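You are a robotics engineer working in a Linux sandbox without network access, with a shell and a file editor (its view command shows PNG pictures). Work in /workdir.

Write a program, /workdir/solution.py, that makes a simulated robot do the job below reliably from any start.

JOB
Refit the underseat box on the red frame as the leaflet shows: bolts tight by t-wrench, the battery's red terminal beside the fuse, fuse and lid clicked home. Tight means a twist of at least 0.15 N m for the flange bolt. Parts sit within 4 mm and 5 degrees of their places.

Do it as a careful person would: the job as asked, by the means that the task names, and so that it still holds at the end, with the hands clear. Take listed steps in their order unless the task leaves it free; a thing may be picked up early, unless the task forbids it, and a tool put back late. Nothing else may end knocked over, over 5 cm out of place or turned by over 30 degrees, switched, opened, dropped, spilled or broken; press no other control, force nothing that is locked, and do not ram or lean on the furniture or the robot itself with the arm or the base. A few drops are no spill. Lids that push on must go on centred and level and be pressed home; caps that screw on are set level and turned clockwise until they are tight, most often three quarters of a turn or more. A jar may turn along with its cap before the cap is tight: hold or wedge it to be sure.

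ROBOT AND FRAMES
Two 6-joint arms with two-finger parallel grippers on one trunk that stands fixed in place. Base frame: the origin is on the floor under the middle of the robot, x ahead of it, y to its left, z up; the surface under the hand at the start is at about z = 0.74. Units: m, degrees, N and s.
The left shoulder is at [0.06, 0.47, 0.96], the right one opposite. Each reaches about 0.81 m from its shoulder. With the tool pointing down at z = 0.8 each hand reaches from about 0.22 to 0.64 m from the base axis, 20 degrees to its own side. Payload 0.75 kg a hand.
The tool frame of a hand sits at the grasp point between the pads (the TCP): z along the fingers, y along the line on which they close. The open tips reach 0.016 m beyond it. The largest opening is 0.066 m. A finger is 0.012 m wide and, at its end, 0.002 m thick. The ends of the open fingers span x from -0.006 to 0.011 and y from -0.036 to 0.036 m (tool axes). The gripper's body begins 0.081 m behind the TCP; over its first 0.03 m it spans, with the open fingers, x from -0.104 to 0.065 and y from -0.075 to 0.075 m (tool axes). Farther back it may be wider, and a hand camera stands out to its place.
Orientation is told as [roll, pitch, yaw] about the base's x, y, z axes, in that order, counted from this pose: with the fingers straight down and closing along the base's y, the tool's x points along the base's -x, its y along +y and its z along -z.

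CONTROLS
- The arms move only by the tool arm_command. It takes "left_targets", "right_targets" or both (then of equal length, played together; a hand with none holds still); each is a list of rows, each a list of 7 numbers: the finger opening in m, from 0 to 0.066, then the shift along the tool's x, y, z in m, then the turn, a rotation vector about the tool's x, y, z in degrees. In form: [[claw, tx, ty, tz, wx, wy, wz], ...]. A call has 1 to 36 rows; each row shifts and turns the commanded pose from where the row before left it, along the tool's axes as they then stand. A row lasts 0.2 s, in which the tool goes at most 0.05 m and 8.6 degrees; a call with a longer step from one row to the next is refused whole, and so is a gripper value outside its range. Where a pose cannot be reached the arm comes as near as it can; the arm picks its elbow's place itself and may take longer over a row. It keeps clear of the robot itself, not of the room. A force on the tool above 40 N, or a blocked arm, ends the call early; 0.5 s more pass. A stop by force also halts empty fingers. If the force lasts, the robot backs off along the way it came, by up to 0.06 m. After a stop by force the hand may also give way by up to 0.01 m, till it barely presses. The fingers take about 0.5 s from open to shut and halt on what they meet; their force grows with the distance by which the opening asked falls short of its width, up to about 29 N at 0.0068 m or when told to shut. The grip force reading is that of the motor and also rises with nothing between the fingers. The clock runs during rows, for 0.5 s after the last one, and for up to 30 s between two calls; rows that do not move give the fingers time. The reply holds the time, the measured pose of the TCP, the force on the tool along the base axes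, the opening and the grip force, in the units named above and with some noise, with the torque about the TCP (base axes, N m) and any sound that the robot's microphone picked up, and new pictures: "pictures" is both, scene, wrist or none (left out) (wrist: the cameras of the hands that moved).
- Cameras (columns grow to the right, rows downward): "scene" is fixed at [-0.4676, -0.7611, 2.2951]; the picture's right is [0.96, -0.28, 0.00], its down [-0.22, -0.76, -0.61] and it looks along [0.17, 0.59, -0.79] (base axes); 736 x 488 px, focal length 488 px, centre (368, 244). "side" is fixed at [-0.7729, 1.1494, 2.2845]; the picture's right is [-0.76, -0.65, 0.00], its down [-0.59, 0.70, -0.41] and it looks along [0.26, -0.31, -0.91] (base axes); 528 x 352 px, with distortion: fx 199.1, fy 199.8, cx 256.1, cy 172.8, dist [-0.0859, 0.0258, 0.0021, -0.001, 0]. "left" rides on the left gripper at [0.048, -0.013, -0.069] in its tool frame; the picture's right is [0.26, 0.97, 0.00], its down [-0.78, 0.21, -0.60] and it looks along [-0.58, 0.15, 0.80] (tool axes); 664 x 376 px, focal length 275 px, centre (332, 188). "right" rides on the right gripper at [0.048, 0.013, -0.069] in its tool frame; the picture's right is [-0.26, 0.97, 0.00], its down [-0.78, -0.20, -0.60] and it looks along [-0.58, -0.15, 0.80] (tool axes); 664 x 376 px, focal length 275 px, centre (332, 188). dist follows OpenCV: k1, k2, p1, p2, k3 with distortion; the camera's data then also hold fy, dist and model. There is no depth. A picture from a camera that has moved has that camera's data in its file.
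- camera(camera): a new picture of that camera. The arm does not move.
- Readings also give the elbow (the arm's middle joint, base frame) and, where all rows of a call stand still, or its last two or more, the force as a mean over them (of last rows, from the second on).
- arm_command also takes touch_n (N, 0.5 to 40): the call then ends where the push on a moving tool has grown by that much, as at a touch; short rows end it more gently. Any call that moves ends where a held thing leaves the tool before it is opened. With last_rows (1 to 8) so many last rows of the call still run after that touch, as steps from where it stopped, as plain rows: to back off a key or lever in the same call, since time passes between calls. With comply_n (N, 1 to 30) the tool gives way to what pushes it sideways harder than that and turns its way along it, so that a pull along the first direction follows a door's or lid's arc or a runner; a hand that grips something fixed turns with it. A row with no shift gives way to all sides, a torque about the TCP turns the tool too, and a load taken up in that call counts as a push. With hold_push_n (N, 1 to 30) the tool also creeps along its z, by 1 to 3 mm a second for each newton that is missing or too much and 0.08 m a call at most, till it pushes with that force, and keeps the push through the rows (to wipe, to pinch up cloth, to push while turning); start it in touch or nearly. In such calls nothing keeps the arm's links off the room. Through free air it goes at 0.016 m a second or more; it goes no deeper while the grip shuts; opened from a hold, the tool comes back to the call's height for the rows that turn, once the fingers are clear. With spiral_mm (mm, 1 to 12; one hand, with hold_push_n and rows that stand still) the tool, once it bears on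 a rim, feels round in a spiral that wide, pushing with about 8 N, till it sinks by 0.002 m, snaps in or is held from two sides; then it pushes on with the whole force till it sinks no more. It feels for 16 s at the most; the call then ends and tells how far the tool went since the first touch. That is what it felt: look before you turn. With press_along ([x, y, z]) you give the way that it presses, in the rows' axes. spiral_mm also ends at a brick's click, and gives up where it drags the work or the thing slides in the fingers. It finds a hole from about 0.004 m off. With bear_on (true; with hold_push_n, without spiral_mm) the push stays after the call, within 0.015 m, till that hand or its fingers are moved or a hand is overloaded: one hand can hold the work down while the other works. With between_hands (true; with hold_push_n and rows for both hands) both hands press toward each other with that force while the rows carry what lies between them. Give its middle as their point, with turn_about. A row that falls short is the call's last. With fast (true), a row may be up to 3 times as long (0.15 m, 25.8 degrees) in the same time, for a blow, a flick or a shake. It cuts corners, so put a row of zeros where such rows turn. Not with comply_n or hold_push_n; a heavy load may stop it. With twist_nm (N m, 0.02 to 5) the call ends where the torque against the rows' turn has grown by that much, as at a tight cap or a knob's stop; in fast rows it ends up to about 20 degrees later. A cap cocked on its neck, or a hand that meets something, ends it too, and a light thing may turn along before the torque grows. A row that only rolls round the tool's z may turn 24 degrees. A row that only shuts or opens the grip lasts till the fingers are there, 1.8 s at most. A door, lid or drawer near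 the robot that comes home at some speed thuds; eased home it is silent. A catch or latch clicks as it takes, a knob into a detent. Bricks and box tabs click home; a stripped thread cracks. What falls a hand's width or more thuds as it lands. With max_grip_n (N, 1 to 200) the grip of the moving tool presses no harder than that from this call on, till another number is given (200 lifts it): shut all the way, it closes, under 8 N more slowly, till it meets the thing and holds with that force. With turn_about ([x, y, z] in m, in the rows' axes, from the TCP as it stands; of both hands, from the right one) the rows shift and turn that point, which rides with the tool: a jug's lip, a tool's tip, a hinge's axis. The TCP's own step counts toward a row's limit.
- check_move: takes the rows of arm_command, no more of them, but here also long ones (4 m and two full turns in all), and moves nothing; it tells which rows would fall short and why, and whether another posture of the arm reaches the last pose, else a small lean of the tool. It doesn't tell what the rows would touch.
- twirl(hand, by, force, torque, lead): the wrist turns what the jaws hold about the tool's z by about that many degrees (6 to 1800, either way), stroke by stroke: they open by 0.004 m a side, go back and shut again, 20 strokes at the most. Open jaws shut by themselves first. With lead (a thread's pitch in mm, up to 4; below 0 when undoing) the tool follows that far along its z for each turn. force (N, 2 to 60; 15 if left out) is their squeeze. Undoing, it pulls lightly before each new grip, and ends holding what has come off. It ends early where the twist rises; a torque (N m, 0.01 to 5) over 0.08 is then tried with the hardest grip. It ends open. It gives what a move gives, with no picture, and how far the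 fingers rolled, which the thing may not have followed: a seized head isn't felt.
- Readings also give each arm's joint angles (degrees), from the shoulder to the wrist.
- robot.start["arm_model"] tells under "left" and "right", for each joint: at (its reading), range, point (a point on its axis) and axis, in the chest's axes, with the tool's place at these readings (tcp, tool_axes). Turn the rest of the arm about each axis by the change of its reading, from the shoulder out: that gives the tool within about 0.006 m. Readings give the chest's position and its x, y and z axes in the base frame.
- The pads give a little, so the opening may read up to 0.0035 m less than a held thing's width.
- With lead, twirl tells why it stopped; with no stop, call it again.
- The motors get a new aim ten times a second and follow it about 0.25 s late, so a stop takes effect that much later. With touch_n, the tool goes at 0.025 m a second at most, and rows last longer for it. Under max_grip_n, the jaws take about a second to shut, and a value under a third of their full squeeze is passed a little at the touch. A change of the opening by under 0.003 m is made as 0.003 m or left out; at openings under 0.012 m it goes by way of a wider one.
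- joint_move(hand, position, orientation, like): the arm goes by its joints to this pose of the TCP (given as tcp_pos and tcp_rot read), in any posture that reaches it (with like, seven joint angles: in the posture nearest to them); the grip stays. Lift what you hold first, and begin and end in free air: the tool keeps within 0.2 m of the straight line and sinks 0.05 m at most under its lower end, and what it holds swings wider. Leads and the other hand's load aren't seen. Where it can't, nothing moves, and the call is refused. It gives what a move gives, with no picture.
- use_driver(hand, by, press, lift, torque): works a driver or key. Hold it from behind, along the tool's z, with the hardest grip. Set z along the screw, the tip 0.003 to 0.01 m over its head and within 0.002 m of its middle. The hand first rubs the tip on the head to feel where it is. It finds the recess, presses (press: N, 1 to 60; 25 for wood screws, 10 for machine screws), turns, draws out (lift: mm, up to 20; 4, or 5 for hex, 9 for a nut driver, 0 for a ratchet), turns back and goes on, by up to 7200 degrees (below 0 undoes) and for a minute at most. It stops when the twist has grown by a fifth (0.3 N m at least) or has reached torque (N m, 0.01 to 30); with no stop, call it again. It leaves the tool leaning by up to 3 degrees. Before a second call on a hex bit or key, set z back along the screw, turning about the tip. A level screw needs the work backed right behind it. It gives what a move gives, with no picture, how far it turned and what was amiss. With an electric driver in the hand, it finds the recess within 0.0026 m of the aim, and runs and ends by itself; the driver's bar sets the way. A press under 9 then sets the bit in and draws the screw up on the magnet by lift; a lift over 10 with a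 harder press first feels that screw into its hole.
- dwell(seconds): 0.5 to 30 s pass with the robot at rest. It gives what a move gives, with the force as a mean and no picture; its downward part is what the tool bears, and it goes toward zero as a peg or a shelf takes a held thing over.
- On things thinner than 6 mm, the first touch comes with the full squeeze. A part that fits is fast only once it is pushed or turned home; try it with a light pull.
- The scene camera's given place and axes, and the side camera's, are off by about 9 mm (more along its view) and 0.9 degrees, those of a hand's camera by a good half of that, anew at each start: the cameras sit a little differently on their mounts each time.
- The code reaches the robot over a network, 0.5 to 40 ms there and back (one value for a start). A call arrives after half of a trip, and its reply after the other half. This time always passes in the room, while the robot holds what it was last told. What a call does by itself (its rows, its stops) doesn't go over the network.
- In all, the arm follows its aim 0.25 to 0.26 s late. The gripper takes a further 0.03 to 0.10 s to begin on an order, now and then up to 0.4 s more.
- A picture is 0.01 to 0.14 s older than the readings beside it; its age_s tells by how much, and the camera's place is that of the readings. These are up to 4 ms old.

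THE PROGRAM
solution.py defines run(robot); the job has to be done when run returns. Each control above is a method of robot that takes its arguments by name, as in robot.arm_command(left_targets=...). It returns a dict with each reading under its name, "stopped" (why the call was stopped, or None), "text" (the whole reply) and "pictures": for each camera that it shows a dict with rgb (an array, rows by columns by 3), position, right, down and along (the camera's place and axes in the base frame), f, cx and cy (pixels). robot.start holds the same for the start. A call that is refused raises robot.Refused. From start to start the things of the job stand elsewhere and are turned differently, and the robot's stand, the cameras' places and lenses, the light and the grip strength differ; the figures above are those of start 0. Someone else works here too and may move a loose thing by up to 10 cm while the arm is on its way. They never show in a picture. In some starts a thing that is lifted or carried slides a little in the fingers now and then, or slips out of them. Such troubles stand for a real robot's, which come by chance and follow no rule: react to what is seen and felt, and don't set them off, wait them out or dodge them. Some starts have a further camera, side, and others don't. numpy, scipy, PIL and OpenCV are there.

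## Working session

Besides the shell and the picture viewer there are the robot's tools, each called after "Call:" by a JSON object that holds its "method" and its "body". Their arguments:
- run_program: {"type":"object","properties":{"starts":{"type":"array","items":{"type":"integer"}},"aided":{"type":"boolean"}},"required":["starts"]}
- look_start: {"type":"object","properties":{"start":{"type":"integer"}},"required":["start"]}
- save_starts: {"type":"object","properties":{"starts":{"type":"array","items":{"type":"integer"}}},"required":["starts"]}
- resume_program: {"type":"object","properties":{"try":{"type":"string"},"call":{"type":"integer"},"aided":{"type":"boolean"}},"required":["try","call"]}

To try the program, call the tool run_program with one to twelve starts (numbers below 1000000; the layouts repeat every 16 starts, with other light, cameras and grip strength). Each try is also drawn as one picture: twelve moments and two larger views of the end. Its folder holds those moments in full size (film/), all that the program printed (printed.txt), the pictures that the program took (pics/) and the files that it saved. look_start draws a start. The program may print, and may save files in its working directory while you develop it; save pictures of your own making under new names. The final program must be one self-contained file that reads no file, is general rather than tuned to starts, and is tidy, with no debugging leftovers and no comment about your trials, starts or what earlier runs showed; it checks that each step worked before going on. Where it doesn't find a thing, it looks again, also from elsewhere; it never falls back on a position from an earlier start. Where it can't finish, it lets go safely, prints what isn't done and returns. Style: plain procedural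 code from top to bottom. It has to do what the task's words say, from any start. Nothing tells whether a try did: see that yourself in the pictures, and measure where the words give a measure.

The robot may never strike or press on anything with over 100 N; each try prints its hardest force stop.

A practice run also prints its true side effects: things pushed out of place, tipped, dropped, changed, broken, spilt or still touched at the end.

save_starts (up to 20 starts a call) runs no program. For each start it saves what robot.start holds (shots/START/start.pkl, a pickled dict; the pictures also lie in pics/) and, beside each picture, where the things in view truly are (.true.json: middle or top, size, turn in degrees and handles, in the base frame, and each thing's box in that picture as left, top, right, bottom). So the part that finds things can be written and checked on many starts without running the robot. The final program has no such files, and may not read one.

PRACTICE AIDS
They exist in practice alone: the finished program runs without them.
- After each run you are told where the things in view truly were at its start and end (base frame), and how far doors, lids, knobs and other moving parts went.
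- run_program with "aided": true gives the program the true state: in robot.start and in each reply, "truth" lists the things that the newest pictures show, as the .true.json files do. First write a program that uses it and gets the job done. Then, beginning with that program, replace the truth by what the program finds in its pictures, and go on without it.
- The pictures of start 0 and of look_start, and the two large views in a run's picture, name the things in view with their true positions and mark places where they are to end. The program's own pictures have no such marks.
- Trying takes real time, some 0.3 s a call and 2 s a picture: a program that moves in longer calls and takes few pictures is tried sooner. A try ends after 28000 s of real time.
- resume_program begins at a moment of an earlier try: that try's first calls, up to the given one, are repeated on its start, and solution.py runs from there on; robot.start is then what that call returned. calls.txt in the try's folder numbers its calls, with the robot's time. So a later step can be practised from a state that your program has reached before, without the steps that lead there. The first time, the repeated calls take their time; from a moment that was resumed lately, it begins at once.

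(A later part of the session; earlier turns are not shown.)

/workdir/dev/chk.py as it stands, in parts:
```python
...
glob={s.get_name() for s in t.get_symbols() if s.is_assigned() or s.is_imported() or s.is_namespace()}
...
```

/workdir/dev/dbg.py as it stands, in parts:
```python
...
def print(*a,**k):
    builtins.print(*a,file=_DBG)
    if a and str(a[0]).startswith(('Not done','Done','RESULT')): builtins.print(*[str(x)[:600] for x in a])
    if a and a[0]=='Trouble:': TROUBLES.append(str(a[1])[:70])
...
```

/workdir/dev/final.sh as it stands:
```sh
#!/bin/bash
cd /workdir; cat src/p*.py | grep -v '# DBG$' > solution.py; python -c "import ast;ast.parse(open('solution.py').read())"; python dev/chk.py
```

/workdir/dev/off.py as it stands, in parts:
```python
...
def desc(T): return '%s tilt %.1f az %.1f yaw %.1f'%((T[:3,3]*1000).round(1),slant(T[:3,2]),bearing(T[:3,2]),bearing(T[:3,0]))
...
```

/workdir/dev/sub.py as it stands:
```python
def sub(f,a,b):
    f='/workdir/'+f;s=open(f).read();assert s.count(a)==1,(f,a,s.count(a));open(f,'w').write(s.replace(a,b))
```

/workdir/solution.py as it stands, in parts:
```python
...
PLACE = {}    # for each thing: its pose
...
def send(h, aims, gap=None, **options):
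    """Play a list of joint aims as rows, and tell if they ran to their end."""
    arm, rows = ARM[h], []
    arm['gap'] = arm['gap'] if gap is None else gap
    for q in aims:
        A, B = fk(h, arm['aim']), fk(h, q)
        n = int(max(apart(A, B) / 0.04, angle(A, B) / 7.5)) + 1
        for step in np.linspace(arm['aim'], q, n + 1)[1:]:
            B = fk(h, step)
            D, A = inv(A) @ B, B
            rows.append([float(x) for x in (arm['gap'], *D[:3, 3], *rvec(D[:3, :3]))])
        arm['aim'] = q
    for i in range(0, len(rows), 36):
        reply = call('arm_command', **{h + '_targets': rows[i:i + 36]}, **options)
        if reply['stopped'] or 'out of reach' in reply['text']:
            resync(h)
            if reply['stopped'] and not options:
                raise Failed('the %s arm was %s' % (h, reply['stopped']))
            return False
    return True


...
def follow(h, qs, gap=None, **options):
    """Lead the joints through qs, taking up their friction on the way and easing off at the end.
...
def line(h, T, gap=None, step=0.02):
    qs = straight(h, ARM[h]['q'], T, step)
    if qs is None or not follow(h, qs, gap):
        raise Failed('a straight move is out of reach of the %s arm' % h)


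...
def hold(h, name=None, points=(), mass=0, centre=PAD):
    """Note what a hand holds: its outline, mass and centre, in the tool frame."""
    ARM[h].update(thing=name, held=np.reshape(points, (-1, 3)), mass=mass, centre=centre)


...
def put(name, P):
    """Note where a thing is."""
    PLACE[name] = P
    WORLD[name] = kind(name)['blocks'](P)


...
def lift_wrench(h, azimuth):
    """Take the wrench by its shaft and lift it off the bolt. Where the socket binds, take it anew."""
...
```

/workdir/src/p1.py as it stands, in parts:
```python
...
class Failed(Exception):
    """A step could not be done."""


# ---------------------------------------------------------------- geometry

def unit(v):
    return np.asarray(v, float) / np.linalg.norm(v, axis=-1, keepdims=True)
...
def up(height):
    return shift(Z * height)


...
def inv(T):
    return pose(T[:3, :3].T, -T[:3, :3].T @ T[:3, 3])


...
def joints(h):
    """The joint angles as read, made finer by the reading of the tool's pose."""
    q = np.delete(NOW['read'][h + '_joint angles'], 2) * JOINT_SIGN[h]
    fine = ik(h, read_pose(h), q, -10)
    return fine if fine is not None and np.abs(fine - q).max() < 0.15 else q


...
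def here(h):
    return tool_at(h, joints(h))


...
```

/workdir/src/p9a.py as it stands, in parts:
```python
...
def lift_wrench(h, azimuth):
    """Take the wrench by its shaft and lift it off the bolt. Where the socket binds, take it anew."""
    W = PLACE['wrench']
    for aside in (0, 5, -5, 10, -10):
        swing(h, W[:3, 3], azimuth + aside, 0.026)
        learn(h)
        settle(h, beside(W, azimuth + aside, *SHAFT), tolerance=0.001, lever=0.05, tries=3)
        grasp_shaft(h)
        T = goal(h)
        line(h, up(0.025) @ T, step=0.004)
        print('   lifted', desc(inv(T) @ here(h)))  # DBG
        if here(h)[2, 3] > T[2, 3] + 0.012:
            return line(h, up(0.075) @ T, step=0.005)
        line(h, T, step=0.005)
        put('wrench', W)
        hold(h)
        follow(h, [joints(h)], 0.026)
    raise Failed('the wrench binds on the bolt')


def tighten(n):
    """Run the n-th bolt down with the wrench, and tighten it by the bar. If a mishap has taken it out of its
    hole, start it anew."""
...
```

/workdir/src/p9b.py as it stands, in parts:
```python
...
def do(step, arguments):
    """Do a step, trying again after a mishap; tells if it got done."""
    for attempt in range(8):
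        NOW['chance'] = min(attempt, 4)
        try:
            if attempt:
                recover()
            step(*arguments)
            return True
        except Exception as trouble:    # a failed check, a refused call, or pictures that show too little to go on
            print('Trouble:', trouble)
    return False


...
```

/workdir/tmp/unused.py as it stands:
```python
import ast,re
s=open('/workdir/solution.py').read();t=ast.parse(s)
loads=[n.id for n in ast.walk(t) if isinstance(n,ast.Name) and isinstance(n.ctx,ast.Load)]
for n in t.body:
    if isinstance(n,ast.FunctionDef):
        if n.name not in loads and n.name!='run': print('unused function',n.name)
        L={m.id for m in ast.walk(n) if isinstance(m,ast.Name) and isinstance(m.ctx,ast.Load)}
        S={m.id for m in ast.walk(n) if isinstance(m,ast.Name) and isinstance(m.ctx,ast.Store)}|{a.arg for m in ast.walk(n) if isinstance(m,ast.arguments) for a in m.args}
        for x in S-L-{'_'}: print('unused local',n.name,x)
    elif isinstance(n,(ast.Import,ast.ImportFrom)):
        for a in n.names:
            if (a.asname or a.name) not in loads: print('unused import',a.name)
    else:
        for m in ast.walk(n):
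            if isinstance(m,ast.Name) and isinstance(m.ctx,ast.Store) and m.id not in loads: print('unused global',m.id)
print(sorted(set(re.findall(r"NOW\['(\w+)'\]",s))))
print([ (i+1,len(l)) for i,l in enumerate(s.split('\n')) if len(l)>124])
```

```bash
cd /workdir; cat > tmp/ed.py <<'EOF'
exec(open('/workdir/dev/sub.py').read())
sub('src/p1.py', '''    """A step could not be done."""
''', '''    """A step could not be done."""


class Stopped(Failed):
    """A move was ended by what it met."""
''')
import glob
f = next(p for p in glob.glob('src/p*.py') if "raise Failed('the %s arm was %s'" in open(p).read())
sub(f, "raise Failed('the %s arm was %s'", "raise Stopped('the %s arm was %s'")
sub('src/p9a.py', '''        line(h, up(0.025) @ T, step=0.004)
        print('   lifted', desc(inv(T) @ here(h)))  # DBG
        if here(h)[2, 3] > T[2, 3] + 0.012:
            return line(h, up(0.075) @ T, step=0.005)
        line(h, T, step=0.005)
        put('wrench', W)
        hold(h)
        follow(h, [joints(h)], 0.026)
    raise''', '''        try:
            line(h, up(0.025) @ T, step=0.004)
            print('   lifted', desc(inv(T) @ here(h)))  # DBG
            if here(h)[2, 3] > T[2, 3] + 0.012:
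                return line(h, up(0.075) @ T, step=0.005)
            line(h, T, step=0.005)
        except Stopped as trouble:    # the fingers have slid up the shaft and pull at the bar
            print('Trouble:', trouble)
        put('wrench', W)
        hold(h)
        follow(h, [joints(h)], 0.026)
        line(h, T, step=0.005)
    raise''')
sub('src/p9b.py', "for attempt in range(8):", "for attempt in range(12):")
EOF
python tmp/ed.py; dev/final.sh; python tmp/unused.py; diff tmp/bak/final_2202.py solution.py; grep -n "NOW\['chance'\]" solution.py
```

```text
['bar', 'chance', 'clicks', 'limit', 'missed', 'pictures', 'read', 'robot', 'spots', 'table', 'tried', 'watch']
[]
31a32,35
> class Stopped(Failed):
>     """A move was ended by what it met."""
> 
> 
322c326
<                 raise Failed('the %s arm was %s' % (h, reply['stopped']))
---
>                 raise Stopped('the %s arm was %s' % (h, reply['stopped']))
2428,2431c2432,2438
<         line(h, up(0.025) @ T, step=0.004)
<         if here(h)[2, 3] > T[2, 3] + 0.012:
<             return line(h, up(0.075) @ T, step=0.005)
<         line(h, T, step=0.005)
---
>         try:
>             line(h, up(0.025) @ T, step=0.004)
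>             if here(h)[2, 3] > T[2, 3] + 0.012:
>                 return line(h, up(0.075) @ T, step=0.005)
>             line(h, T, step=0.005)
>         except Stopped as trouble:    # the fingers have slid up the shaft and pull at the bar
>             print('Trouble:', trouble)
2434a2442
>         line(h, T, step=0.005)
2537c2545
<     for attempt in range(8):
---
>     for attempt in range(12):
1118:    wishes += [np.abs(reach.min(0) - 0.45) + RANDOM.uniform(0, 1, len(spots)) for _ in range(NOW['chance'])]
1174:        bound = (table[k] + left)[n if skew else 0:].min(initial=np.inf) + skew + RANDOM.uniform(0, NOW['chance'])
1584:    if not all([find_small(names, views, *BENCH, [0]) for names in (['fuse'], BOLTS)]) and NOW['chance'] < 2:
2450:    if NOW['chance'] in (1, 3) and empty(n):
2546:        NOW['chance'] = min(attempt, 4)
```

```bash
cd /workdir; grep -n "^def straight(" -A12 solution.py; ls runs | cut -d_ -f1 | sort | uniq -c | awk '$1>8'; for r in $(ls runs | cut -d_ -f1 | sort | uniq -c | awk '$1>8{print $2}' | tail -2); do for d in runs/${r}_*; do echo "$d $(date -r $d/solution.py +%H:%M:%S 2>/dev/null) $(date -r $d +%H:%M:%S) $(wc -l < $d/calls.txt)"; done; done
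cat > tmp/t_lift.py <<'EOF'
import numpy as np, importlib.util
s = importlib.util.spec_from_file_location('s', '/workdir/solution.py'); m = importlib.util.module_from_spec(s); s.loader.exec_module(m)
for case in ('free', 'slides', 'stuck'):
    log, st = [], dict(z=0.0, n=0)
    m.PLACE['wrench'] = np.eye(4)
    for f in ('swing', 'learn', 'settle', 'put', 'hold', 'joints'):
        setattr(m, f, lambda *a, f=f, **k: log.append(f) if f in ('put', 'hold') else None)
    m.follow = lambda h, qs, gap=None: log.append('open')
    def grasp(h): st['n'] += 1; log.append('grasp')
    m.grasp_shaft = grasp
    m.goal = lambda h: np.eye(4)
    m.here = lambda h: m.up(st['z'])
    def line(h, T, gap=None, step=0):
        z = T[2, 3]; log.append(round(z * 1000))
        if st['n'] == 1 and case == 'slides' and z > 0.05: raise m.Stopped('stop')
        st['z'] = 0 if st['n'] == 1 and case == 'stuck' else z
    m.line = line
    m.lift_wrench('right', 0); print(case, log)
EOF
python tmp/t_lift.py; cp solution.py tmp/bak/final_2311.py
```

```text
239:def straight(h, q0, B, step=0.02, turn=6):
240-    A = tool_at(h, q0)
241-    n = int(max(apart(A, B) / step, angle(A, B) / turn)) + 1
242-    return trace(h, q0, [between(A, B, (i + 1) / n) for i in range(n)])
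243-
244-
245-# ------------------------------------------------- driving the soft joints
246-
247-def call(control, **arguments):
248-    reply = getattr(NOW['robot'], control)(**arguments)
249-    if 'left_tcp_pos' in reply:
250-        NOW['read'] = reply
251-    heard = str(reply.get('heard'))
     12 036
     12 038
runs/036_start1 04:16:24 04:17:24 85
runs/036_start10 04:16:02 04:17:08 85
runs/036_start11 04:16:02 04:17:09 86
runs/036_start12 04:16:13 04:17:20 85
runs/036_start2 04:16:14 04:17:19 85
runs/036_start3 04:16:14 04:17:21 87
runs/036_start4 04:16:02 04:17:07 86
runs/036_start5 04:16:14 04:17:18 85
runs/036_start6 04:16:26 04:17:29 85
runs/036_start7 04:16:27 04:17:29 85
runs/036_start8 04:16:26 04:17:27 85
runs/036_start9 04:16:02 04:17:08 86
runs/038_start1 05:18:19 05:18:19 
runs/038_start10 05:18:44 05:33:53 112
runs/038_start11 05:18:45 05:34:11 138
runs/038_start13 05:18:32 05:25:58 86
runs/038_start14 05:18:33 05:18:33 
runs/038_start18 05:18:43 05:18:44 
runs/038_start19 05:18:33 05:18:33 
runs/038_start4 05:18:20 05:18:20 
runs/038_start6 05:18:21 05:18:21 
runs/038_start7 05:18:20 05:18:20 
runs/038_start8 05:18:44 05:33:48 123
runs/038_start9 05:18:34 05:18:34 
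free ['grasp', 25, 75]
Trouble: stop
slides ['grasp', 25, 75, 'put', 'hold', 'open', 0, 'grasp', 25, 75]
stuck ['grasp', 25, 0, 'put', 'hold', 'open', 0, 'grasp', 25, 75]
bash: runs/038_start1/calls.txt: No such file or directory
bash: runs/038_start14/calls.txt: No such file or directory
bash: runs/038_start18/calls.txt: No such file or directory
bash: runs/038_start19/calls.txt: No such file or directory
bash: runs/038_start4/calls.txt: No such file or directory
bash: runs/038_start6/calls.txt: No such file or directory
bash: runs/038_start7/calls.txt: No such file or directory
bash: runs/038_start9/calls.txt: No such file or directory
```

Call:
{"method": "run_program", "body": {"starts": [148,150,153,154,156,158,159,163]}}

```text
start 148: the program ran to its end; ended at 3172 s after 1434 calls; force stops 0; side effects: none; picture: runs/079_start148/film.png
truly, at the start (base frame, m): underseat box middle [0.699, -0.452, 0.795], turned -178.0 degrees; slim battery middle [0.663, 0.227, 0.787], turned -80.0 degrees; flange bolt middle [0.475, 0.362, 0.747], turned -93.0 degrees; flange bolt middle [0.409, 0.264, 0.755], turned 166.0 degrees; flange bolt middle [0.483, 0.251, 0.747], turned -37.0 degrees; flange bolt middle [0.383, 0.185, 0.747], turned 22.0 degrees; fuse block middle [0.352, -0.098, 0.748], turned -123.0 degrees; battery lid middle [0.633, 0.342, 0.749], turned -94.0 degrees; short t-wrench middle [0.445, 0.44, 0.83], turned 0.0 degrees
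truly, at the end (base frame, m): underseat box middle [0.544, -0.049, 0.809], turned -90.0 degrees; slim battery middle [0.543, 0.062, 0.805], turned -90.0 degrees; flange bolt middle [0.46, -0.232, 0.863], turned 22.0 degrees; flange bolt middle [0.495, 0.132, 0.863], turned -11.0 degrees; battery lid middle [0.544, 0.058, 0.864], turned -89.0 degrees; short t-wrench middle [0.444, 0.44, 0.83], turned 4.0 degrees; spray can middle [0.293, -0.761, 1.037], turned 177.0 degrees; motor oil bottle middle [0.144, -0.755, 1.059], turned -180.0 degrees; lid middle [0.144, -0.755, 1.163], turned -180.0 degrees; coolant bottle middle [0.433, -0.756, 1.059], turned 176.0 degrees; motor oil bottle middle [0.006, -0.755, 1.059], turned 177.0 degrees
Trouble: there is no free way for the right arm
Trouble: a straight move is out of reach of the left arm
Done.

start 150: the program ran to its end; ended at 3214 s after 1466 calls; force stops 0; side effects: none; picture: runs/079_start150/film.png
truly, at the start (base frame, m): underseat box middle [0.494, -0.441, 0.795], turned 26.0 degrees; slim battery middle [0.635, 0.254, 0.787], turned -92.0 degrees; flange bolt middle [0.433, 0.433, 0.755], turned -62.0 degrees; flange bolt middle [0.388, 0.273, 0.749], turned 158.0 degrees; flange bolt middle [0.482, 0.327, 0.747], turned 84.0 degrees; flange bolt middle [0.487, 0.235, 0.747], turned -132.0 degrees; fuse block middle [0.501, 0.393, 0.748], turned -92.0 degrees; battery lid middle [0.625, 0.407, 0.749], turned 93.0 degrees; short t-wrench middle [0.445, 0.49, 0.83], turned 0.0 degrees
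truly, at the end (base frame, m): underseat box middle [0.545, 0.001, 0.809], turned -90.0 degrees; slim battery middle [0.546, 0.113, 0.805], turned -90.0 degrees; flange bolt middle [0.46, -0.182, 0.863], turned 80.0 degrees; flange bolt middle [0.495, 0.182, 0.863], turned 23.0 degrees; flange bolt middle [0.595, 0.182, 0.863], turned -51.0 degrees; battery lid middle [0.545, 0.108, 0.864], turned -90.0 degrees; lid middle [0.293, -0.711, 1.121], turned 177.0 degrees; spray can middle [0.293, -0.711, 1.037], turned 177.0 degrees; motor oil bottle middle [0.144, -0.705, 1.059], turned -180.0 degrees; short t-wrench middle [0.444, 0.489, 0.83], turned 178.0 degrees; lid middle [0.144, -0.705, 1.163], turned -180.0 degrees; coolant bottle middle [0.432, -0.707, 1.059], turned 176.0 degrees; lid middle [0.432, -0.707, 1.163], turned 176.0 degrees; motor oil bottle middle [0.006, -0.705, 1.059], turned 177.0 degrees
Done.

start 153: the program ran to its end; ended at 3473 s after 1631 calls; force stops 1, the hardest at 40 N; side effects: none; picture: runs/079_start153/film.png
truly, at the start (base frame, m): underseat box middle [0.58, -0.433, 0.795], turned -178.0 degrees; slim battery middle [0.536, 0.149, 0.787], turned -97.0 degrees; flange bolt middle [0.321, 0.326, 0.75], turned 29.0 degrees; flange bolt middle [0.331, 0.22, 0.746], turned -38.0 degrees; flange bolt middle [0.418, 0.212, 0.747], turned 86.0 degrees; fuse block middle [0.465, 0.395, 0.748], turned 80.0 degrees; battery lid middle [0.445, 0.286, 0.749], turned -90.0 degrees; short t-wrench middle [0.295, 0.39, 0.83], turned 0.0 degrees; leaflet middle [0.712, 0.119, 0.873], turned -90.0 degrees
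truly, at the end (base frame, m): underseat box middle [0.395, -0.1, 0.809], turned -90.0 degrees; slim battery middle [0.396, 0.011, 0.805], turned -90.0 degrees; flange bolt middle [0.345, 0.082, 0.863], turned -156.0 degrees; battery lid middle [0.395, 0.007, 0.864], turned -90.0 degrees; short t-wrench middle [0.295, 0.389, 0.83], turned 0.0 degrees; coolant bottle middle [0.283, -0.807, 1.059], turned 176.0 degrees; lid middle [0.143, -0.811, 1.121], turned 177.0 degrees; spray can middle [0.143, -0.811, 1.037], turned 177.0 degrees
Trouble: the right arm was stopped in row 9 (right hand): the force on the tool passed its limit at 40 N (the readings are from after the stop); the commanded pose is now the measured one
Done.

start 154: the program ran to its end; ended at 1658 s after 725 calls; force stops 0; side effects: none; picture: runs/079_start154/film.png
truly, at the start (base frame, m): underseat box middle [0.521, -0.479, 0.795], turned -136.0 degrees; slim battery middle [0.514, 0.165, 0.787], turned -18.0 degrees; flange bolt middle [0.399, 0.213, 0.747], turned 168.0 degrees; flange bolt middle [0.363, 0.265, 0.755], turned -104.0 degrees; flange bolt middle [0.412, 0.188, 0.747], turned 164.0 degrees; flange bolt middle [0.298, 0.243, 0.749], turned 158.0 degrees; fuse block middle [0.405, 0.282, 0.748], turned -127.0 degrees; battery lid middle [0.56, 0.34, 0.749], turned 72.0 degrees; short t-wrench middle [0.345, 0.39, 0.83], turned 0.0 degrees
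truly, at the end (base frame, m): underseat box middle [0.445, -0.1, 0.809], turned -90.0 degrees; slim battery middle [0.514, 0.165, 0.787], turned -18.0 degrees; flange bolt middle [0.297, -0.428, 0.746], turned -171.0 degrees; flange bolt middle [0.412, 0.188, 0.747], turned 164.0 degrees; fuse block middle [0.405, 0.282, 0.748], turned -127.0 degrees; battery lid middle [0.56, 0.34, 0.749], turned 72.0 degrees; short t-wrench middle [0.345, 0.39, 0.83], turned 0.0 degrees; coolant bottle middle [0.333, -0.807, 1.059], turned 176.0 degrees; lid middle [0.333, -0.807, 1.163], turned 176.0 degrees; lid middle [0.193, -0.811, 1.121], turned 177.0 degrees; spray can middle [0.193, -0.811, 1.037], turned 177.0 degrees; motor oil bottle middle [0.044, -0.805, 1.059], turned -180.0 degrees; lid middle [0.044, -0.805, 1.163], turned -180.0 degrees
Trouble: the bolt 1 is not well in the hand
Trouble: the right arm was stopped in row 30 (right hand): the held thing left the tool; the commanded pose is now the measured one
Trouble: a hole for a bolt is not seen
Trouble: a hole for a bolt is not seen
Trouble: a hole for a bolt is not seen
Trouble: a hole for a bolt is not seen
Trouble: a hole for a bolt is not seen
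Trouble: a hole for a bolt is not seen
Trouble: a hole for a bolt is not seen
Trouble: a hole for a bolt is not seen
Trouble: a hole for a bolt is not seen
Trouble: a hole for a bolt is not seen
Trouble: a hole for a bolt is not seen
Not done: starting bolt 3, starting bolt 4, tightening bolt 1, tightening bolt 2, tightening bolt 3, tightening bolt 4, the wrench back in its stand, the battery, the fuse, the lid

start 156: the program ran to its end; ended at 3120 s after 1489 calls; force stops 0; side effects: none; picture: runs/079_start156/film.png
truly, at the start (base frame, m): underseat box middle [0.598, -0.35, 0.795], turned 161.0 degrees; slim battery middle [0.55, 0.326, 0.787], turned -111.0 degrees; flange bolt middle [0.457, 0.403, 0.755], turned 93.0 degrees; flange bolt middle [0.364, 0.358, 0.747], turned 162.0 degrees; flange bolt middle [0.394, 0.39, 0.747], turned -129.0 degrees; flange bolt middle [0.356, 0.311, 0.747], turned -118.0 degrees; fuse block middle [0.693, 0.316, 0.748], turned -48.0 degrees; battery lid middle [0.586, 0.446, 0.749], turned -92.0 degrees; short t-wrench middle [0.445, 0.54, 0.83], turned 0.0 degrees
truly, at the end (base frame, m): underseat box middle [0.545, 0.05, 0.809], turned -90.0 degrees; slim battery middle [0.545, 0.162, 0.805], turned -90.0 degrees; flange bolt middle [0.46, -0.132, 0.863], turned 133.0 degrees; battery lid middle [0.545, 0.157, 0.864], turned -90.0 degrees; lid middle [0.293, -0.661, 1.121], turned 177.0 degrees; spray can middle [0.293, -0.661, 1.037], turned 177.0 degrees; motor oil bottle middle [0.144, -0.655, 1.059], turned -180.0 degrees; lid middle [0.144, -0.655, 1.163], turned -180.0 degrees; coolant bottle middle [0.432, -0.657, 1.059], turned 176.0 degrees; lid middle [0.432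, -0.657, 1.163], turned 176.0 degrees; short t-wrench middle [0.445, 0.539, 0.83], turned -178.0 degrees; motor oil bottle middle [0.006, -0.655, 1.059], turned 177.0 degrees
Done.

start 158: the program ran to its end; ended at 3128 s after 1386 calls; force stops 0; side effects: none; picture: runs/079_start158/film.png
truly, at the start (base frame, m): underseat box middle [0.531, -0.471, 0.795], turned -7.0 degrees; slim battery middle [0.639, 0.103, 0.787], turned 13.0 degrees; flange bolt middle [0.432, 0.277, 0.747], turned 115.0 degrees; flange bolt middle [0.438, 0.132, 0.746], turned 65.0 degrees; flange bolt middle [0.517, 0.165, 0.747], turned 52.0 degrees; flange bolt middle [0.389, 0.081, 0.747], turned 78.0 degrees; fuse block middle [0.318, 0.099, 0.748], turned 106.0 degrees; battery lid middle [0.61, 0.293, 0.749], turned 139.0 degrees; short t-wrench middle [0.395, 0.34, 0.83], turned 0.0 degrees
truly, at the end (base frame, m): underseat box middle [0.496, -0.15, 0.809], turned -90.0 degrees; slim battery middle [0.495, -0.039, 0.805], turned -90.0 degrees; flange bolt middle [0.41, -0.332, 0.863], turned -88.0 degrees; battery lid middle [0.496, -0.043, 0.864], turned -90.0 degrees; short t-wrench middle [0.394, 0.339, 0.83], turned 4.0 degrees; lid middle [0.243, -0.861, 1.121], turned 177.0 degrees; spray can middle [0.243, -0.861, 1.037], turned 177.0 degrees; coolant bottle middle [0.382, -0.857, 1.059], turned 176.0 degrees; lid middle [0.382, -0.857, 1.163], turned 176.0 degrees
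Done.

start 159: the program ran to its end; ended at 3326 s after 1505 calls; force stops 0; side effects: none; picture: runs/079_start159/film.png
truly, at the start (base frame, m): underseat box middle [0.527, -0.423, 0.795], turned 178.0 degrees; slim battery middle [0.595, 0.213, 0.787], turned 94.0 degrees; flange bolt middle [0.327, 0.301, 0.747], turned 118.0 degrees; flange bolt middle [0.456, 0.285, 0.746], turned -167.0 degrees; flange bolt middle [0.442, 0.234, 0.747], turned 55.0 degrees; flange bolt middle [0.489, 0.187, 0.747], turned 36.0 degrees; fuse block middle [0.285, 0.104, 0.748], turned 148.0 degrees; battery lid middle [0.605, 0.358, 0.749], turned -81.0 degrees; short t-wrench middle [0.395, 0.44, 0.83], turned 0.0 degrees
truly, at the end (base frame, m): underseat box middle [0.494, -0.049, 0.809], turned -90.0 degrees; slim battery middle [0.493, 0.063, 0.805], turned -90.0 degrees; flange bolt middle [0.41, -0.232, 0.863], turned -30.0 degrees; fuse block middle [0.442, 0.021, 0.833], turned 89.0 degrees; battery lid middle [0.494, 0.058, 0.864], turned -91.0 degrees; short t-wrench middle [0.395, 0.441, 0.83], turned -173.0 degrees; lid middle [0.243, -0.761, 1.121], turned 177.0 degrees; spray can middle [0.243, -0.761, 1.037], turned 177.0 degrees; coolant bottle middle [0.382, -0.757, 1.059], turned 176.0 degrees; lid middle [0.382, -0.757, 1.163], turned 176.0 degrees; motor oil bottle middle [0.094, -0.755, 1.059], turned -180.0 degrees; lid middle [0.094, -0.755, 1.163], turned -180.0 degrees
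Done.

start 163: the program ran to its end; ended at 3028 s after 1407 calls; force stops 0; side effects: none; picture: runs/079_start163/film.png
truly, at the start (base frame, m): underseat box middle [0.542, -0.334, 0.795], turned 166.0 degrees; slim battery middle [0.627, 0.318, 0.787], turned -84.0 degrees; flange bolt middle [0.454, 0.346, 0.747], turned -49.0 degrees; fuse block middle [0.497, 0.318, 0.748], turned 175.0 degrees; battery lid middle [0.574, 0.446, 0.749], turned -97.0 degrees; short t-wrench middle [0.395, 0.54, 0.83], turned 0.0 degrees
truly, at the end (base frame, m): underseat box middle [0.494, 0.05, 0.809], turned -90.0 degrees; slim battery middle [0.627, 0.318, 0.787], turned -84.0 degrees; flange bolt middle [0.41, -0.132, 0.863], turned -31.0 degrees; battery lid middle [0.574, 0.446, 0.749], turned -97.0 degrees; lid middle [0.243, -0.661, 1.121], turned 177.0 degrees; spray can middle [0.243, -0.661, 1.037], turned 177.0 degrees; coolant bottle middle [0.383, -0.656, 1.059], turned 176.0 degrees; lid middle [0.383, -0.656, 1.163], turned 176.0 degrees; motor oil bottle middle [0.094, -0.655, 1.059], turned -180.0 degrees; motor oil bottle middle [-0.044, -0.655, 1.059], turned 177.0 degrees
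Trouble: the wrench has swung in the fingers
Trouble: the wrench is not seen
Trouble: the wrench is not seen
Trouble: the fingers missed the wrench
Trouble: the wrench is not in the hand
Trouble: the wrench is not in the hand
Trouble: the wrench is not in the hand
Trouble: the wrench is not in the hand
Trouble: the wrench is not in the hand
Trouble: the wrench is not in the hand
Trouble: the wrench is not in the hand
Trouble: the wrench is not in the hand
Trouble: the wrench is not in the hand
Trouble: the wrench is not in the hand
Trouble: the wrench is not in the hand
Trouble: the wrench is not in the hand
Trouble: the wrench is not in the hand
Trouble: the wrench is not in the hand
Trouble: the wrench is not in the hand
Trouble: the wrench is not in the hand
Trouble: the wrench is not in the hand
Trouble: the wrench is not in the hand
Trouble: the wrench is not in the hand
Trouble: the wrench is not in the hand
Not done: tightening bolt 4, the wrench back in its stand, the battery, the fuse, the lid
```

```bash
cd /workdir; for d in runs/079*; do echo "$d $(date -r $d/solution.py +%H:%M:%S) $(date -r $d +%H:%M:%S) $(wc -l < $d/calls.txt)"; done; ls runs/079_start154/pics | grep png | sort -n | tail -60 | tr '\n' ' '; echo; ls runs/079_start163/pics | grep png | sort -n | tail -90 | tr '\n' ' '; echo; cat dev/mont.py; grep -n "^def start_bolt" -B75 -A60 solution.py
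```

```text
runs/079_start148 23:11:44 23:45:53 1434
runs/079_start150 23:11:54 23:45:30 1466
runs/079_start153 23:11:54 23:48:35 1631
runs/079_start154 23:11:56 23:33:51 725
runs/079_start156 23:11:54 23:45:08 1489
runs/079_start158 23:11:44 23:44:21 1386
runs/079_start159 23:11:42 23:46:25 1505
runs/079_start163 23:11:44 23:43:56 1407
564_left.png 566_left.png 568_left.png 570_left.png 574_left.png 576_left.png 578_left.png 580_left.png 582_left.png 584_left.png 596_left.png 598_left.png 601_left.png 603_left.png 605_left.png 607_left.png 609_left.png 616_left.png 618_left.png 627_left.png 629_left.png 633_right.png 635_right.png 637_right.png 640_left.png 642_left.png 644_left.png 646_left.png 648_left.png 650_left.png 652_left.png 669_right.png 671_right.png 674_right.png 687_right.png 689_right.png 692_right.png 700_right.png 707_right.png 709_right.png 714_right.png 716_right.png 721_right.png 723_right.png 728_right.png 730_right.png 736_right.png 738_right.png 743_right.png 745_right.png 750_right.png 752_right.png 757_right.png 759_right.png 764_right.png 766_right.png 771_right.png 773_right.png 778_right.png 780_right.png 
1123_right.png 1132_left.png 1134_left.png 1135_right.png 1146_left.png 1147_left.png 1148_right.png 1157_left.png 1158_right.png 1171_right.png 1176_right.png 1181_right.png 1186_right.png 1191_right.png 1196_right.png 1201_right.png 1207_right.png 1212_right.png 1217_right.png 1222_right.png 1227_right.png 1232_right.png 1237_right.png 1242_right.png 1247_right.png 1252_right.png 1258_right.png 1263_right.png 1265_right.png 1267_right.png 1276_left.png 1279_left.png 1280_right.png 1284_left.png 1286_left.png 1288_left.png 1292_left.png 1294_left.png 1295_right.png 1300_left.png 1302_left.png 1303_right.png 1306_left.png 1311_left.png 1313_left.png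 1315_left.png 1319_left.png 1321_left.png 1322_right.png 1325_left.png 1336_left.png 1338_left.png 1343_left.png 1345_left.png 1350_left.png 1352_left.png 1357_left.png 1359_left.png 1364_left.png 1366_left.png 1371_left.png 1373_left.png 1378_left.png 1381_left.png 1386_left.png 1388_left.png 1391_left.png 1393_left.png 1398_left.png 1400_left.png 1405_left.png 1407_left.png 1412_left.png 1414_left.png 1419_left.png 1421_left.png 1426_left.png 1428_left.png 1433_left.png 1435_left.png 1440_left.png 1442_left.png 1447_left.png 1449_left.png 1454_left.png 1457_left.png 1462_left.png 1464_left.png 1469_left.png 1471_left.png 
import sys
from PIL import Image, ImageDraw
# usage: mont.py out cols scale rot files...
out,cols,sc,rot=sys.argv[1],int(sys.argv[2]),float(sys.argv[3]),int(sys.argv[4])
ims=[]
for f in sys.argv[5:]:
    i=Image.open(f).convert('RGB')
    if rot: i=i.rotate(rot)
    i=i.resize((int(i.size[0]*sc),int(i.size[1]*sc)),Image.LANCZOS)
    ImageDraw.Draw(i).text((3,3),f.split('/')[-1],fill=(255,255,0))
    ims.append(i)
w=max(i.size[0] for i in ims);h=max(i.size[1] for i in ims)
M=Image.new('RGB',(w*cols,h*((len(ims)+cols-1)//cols)))
for j,i in enumerate(ims): M.paste(i,((j%cols)*w,(j//cols)*h))
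M.save(out)
1908-            fetch(name, [])
1909-    for n in {0, 2} - set(THREADS):
1910-        views = look(hole('frame', n, PLATE_TOP), 0.15, 3, ('frame',), (0, 35))
1911-        THREADS[n] = see_ring(views, THREAD, hole('frame', n, PLATE_TOP)), views
1912-    first, second = THREADS[0][0], THREADS[2][0]
1913-    R = rz(bearing(second - first) - bearing(HOLES[2] - HOLES[0]))
1914-    seat = pose(R, (first + second) / 2 - R @ np.r_[(HOLES[0] + HOLES[2]) / 2, PLATE_TOP - BOX_RISE] * MM)
1915-    if apart(PLACE['box'], seat) < 0.15:
1916-        locate('box')
1917-    if not seated():
1918-        lower_box(seat)
1919-    if not seated():
1920-        raise Failed('the box does not sit on the frame')
1921-    FITTED.add('box')
1922-
1923-
1924-def collar_error(n):
1925-    """How far the n-th collar has to move to be over its hole, as seen from where the hole was seen."""
1926-    thread, views = THREADS[n]
1927-    park(OTHER[views[0]['hand']])
1928-    above = thread + (COLLAR_TOP + BOX_RISE - PLATE_TOP) * MM * Z
1929-    return (above - see_ring([look_again(view) for view in views], COLLAR, above)) * [1, 1, 0]
1930-
1931-
1932-def drag_box(end, by):
1933-    """Take the wall of the box near one of its ends, and shift it a little."""
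1934-    options = [(effort(h, 'box', lifts(PLACE['box'], 0.03), how, 0.014), h, how)
1935-               for h in HANDS for how in wall_grips((105 * end, 120 * end), 4)]
1936-    cost, h, how = min(options, key=lambda option: option[0])
1937-    if np.isinf(cost):
1938-        raise Failed('no hand reaches the end of the box')
1939-    park(OTHER[h])
1940-    T = PLACE['box'] @ how['tool']
1941-    go_above(h, T, 0.03, 0.014)
1942-    pinch(h, T, 0.014)
1943-    slide = ((here(h) - T)[:3, 3] @ T[:3, 1]) * T[:3, 1]
1944-    settle(h, shift((by - slide) * [1, 1, 0]) @ here(h), tolerance=0.0004, tries=5)
1945-    let_go(h, 0.014, 0.03)
1946-
1947-
1948-def line_up_box():
1949-    """Bring the collars of the box over the frame's holes."""
1950-    for attempt in range(8):
1951-        errors = {np.sign(HOLES[n][0]): collar_error(n) for n in THREADS}
1952-        end = max(errors, key=lambda end: np.linalg.norm(errors[end]))
1953-        if np.linalg.norm(errors[end]) < 0.0011 + 0.00015 * attempt:
1954-            return
1955-        see_box(140 * end)
1956-        drag_box(end, 0.85 * errors[end])
1957-    raise Failed('the box could not be lined up with the holes')
1958-
1959-
1960-def stands(name, seat):
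1961-    """Tell if a bolt that was set down or lost near its seat is seen to stand there."""
1962-    if apart(PLACE[name], seat) > (0.004 if name in WORLD else 0.04):
1963-        return False
1964-    put(name, seat)
1965-    views = look(middle(name), 0.13, 2, (name, 'box'), (25, 60))
1966-    P, score = max((refine(views, BOLT, seat @ pose(rz(yaw)), [1, 1, 1, 3, 3, 8], solids=WORLD['box'])
1967-                    for yaw in (0, 20, 40)), key=lambda fit: fit[1])
1968-    upright = score > 0.245 and slant(P[:3, 2]) < 8 and P[2, 3] < seat[2, 3] + 0.003
1969-    if upright:
1970-        put(name, level(P))
1971-    return upright
1972-
1973-
1974-def empty(n):
1975-    """Tell if a free hand sees the n-th collar with no bolt in it."""
1976-    collar = hole('box', n, COLLAR_TOP)
1977-    h = OTHER.get(holder('wrench'), 'left' if collar[1] > 0 else 'right')
1978-    views = look(collar, 0.15, 3, ('box', 'frame', BOLTS[n]), (0, 40), h)
1979-    park(h)
1980-    return bare(views, collar)
1981-
1982-
1983:def start_bolt(n):
1984-    """Set a bolt into the n-th hole and give it a first turn with the fingers."""
1985-    name = BOLTS[n]
1986-    collar = hole('box', n, COLLAR_TOP)
1987-    if not stands(name, shift(collar + 0.0048 * Z)):
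1988-        seat = shift(see_ring(look(collar, 0.15, 3, ('box', 'frame'), (0, 40)), COLLAR, collar) + 0.0048 * Z)
1989-        stages = (0, 0), (0, 20), (0, 40), (0.03, 40), (0.03, 20), (0.03, 0)
1990-        endings = [[up(z) @ seat @ pose(rz(yaw - turn)) for z, turn in stages] for yaw in range(0, 360, 15)]
1991-        h, way = fetch(name, endings)
1992-        T = enter(h, way[0], 0.0052, 0.0065, 0.0012, 0.012, check_hold)
1993-        foot = at(T, ARM[h]['inside'][:3, 3])
1994-        qs = trace(h, ARM[h]['q'], [up(-0.003) @ about(foot, rz(-turn)) @ T for turn in range(5, 41, 5)])
1995-        if qs is None or not follow(h, qs):
1996-            raise Failed('the %s cannot be turned' % name)
1997-        put(name, seat)
1998-        let_go(h, 0.022, 0.03)
1999-        if not stands(name, seat):
2000-            raise Failed('the %s does not stand in its hole' % name)
2001-    FITTED.add(name)
2002-
2003-
2004-def push_down(h, force):
2005-    """Push straight down with about this force, from where the hand was last led. With no force the hand
2006-    only leans on the friction of its joints."""
2007-    q = ARM[h]['q']
2008-    down = torques(h, q, -Z, PAD)
2009-    way = np.clip(down / 0.05, -1, 1) * (1 if force else 0.6)
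2010-    send(h, [aim(h, q, way) + np.degrees(force * down / STIFFNESS)] * 3)
2011-
2012-
2013-def press_home(h, T, seat, gap):
2014-    """Lower the tool to T and push, harder each time, until the held thing is heard to click into its seat
2015-    and does not pop out as the fingers open."""
2016-    name, clicks = ARM[h]['thing'], NOW['clicks']
2017-    line(h, T, step=0.003)
2018-    for force in (4, 7, 10, 12):
2019-        push_down(h, force)
2020-        if NOW['clicks'] > clicks:
2021-            push_down(h, 0)
2022-            grip(h, gap)
2023-            if NOW['clicks'] > clicks:
2024-                put(name, seat)
2025-                FITTED.add(name)
2026-                return let_go(h, gap, 0.05)
2027-            grip(h, 0)
2028-    raise Failed('the %s does not click home' % name)
2029-
2030-
2031-def sits(seat):
2032-    """Tell if the battery, if it was set down near its seat, is seen to sit there."""
2033-    if 'battery' not in WORLD or apart(PLACE['battery'], seat) > 0.04:
2034-        return False
2035-    views = look(middle('battery') + 0.045 * Z, 0.2, 2, ('box', 'battery'))
2036-    on_rim = [up(0.0009 * abs(lean)) @ seat @ about(0.045 * Z, rot(X, lean)) for lean in (-16, -8, 8, 16)]
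2037-    fits = [refine(views, BATTERY, P, [2, 2, 3, 2, 2, 2], solids=WORLD['box']) for P in [PLACE['battery']] + on_rim]
2038-    P, score = max(fits, key=lambda fit: fit[1] - 0.005 * angle(fit[0], seat))
2039-    put('battery', P)
2040-    return score > 0.15 and apart(P @ up(0.07), seat @ up(0.07)) < 0.004 and angle(P, seat) < 4
2041-
2042-
2043-def fit_battery():
```

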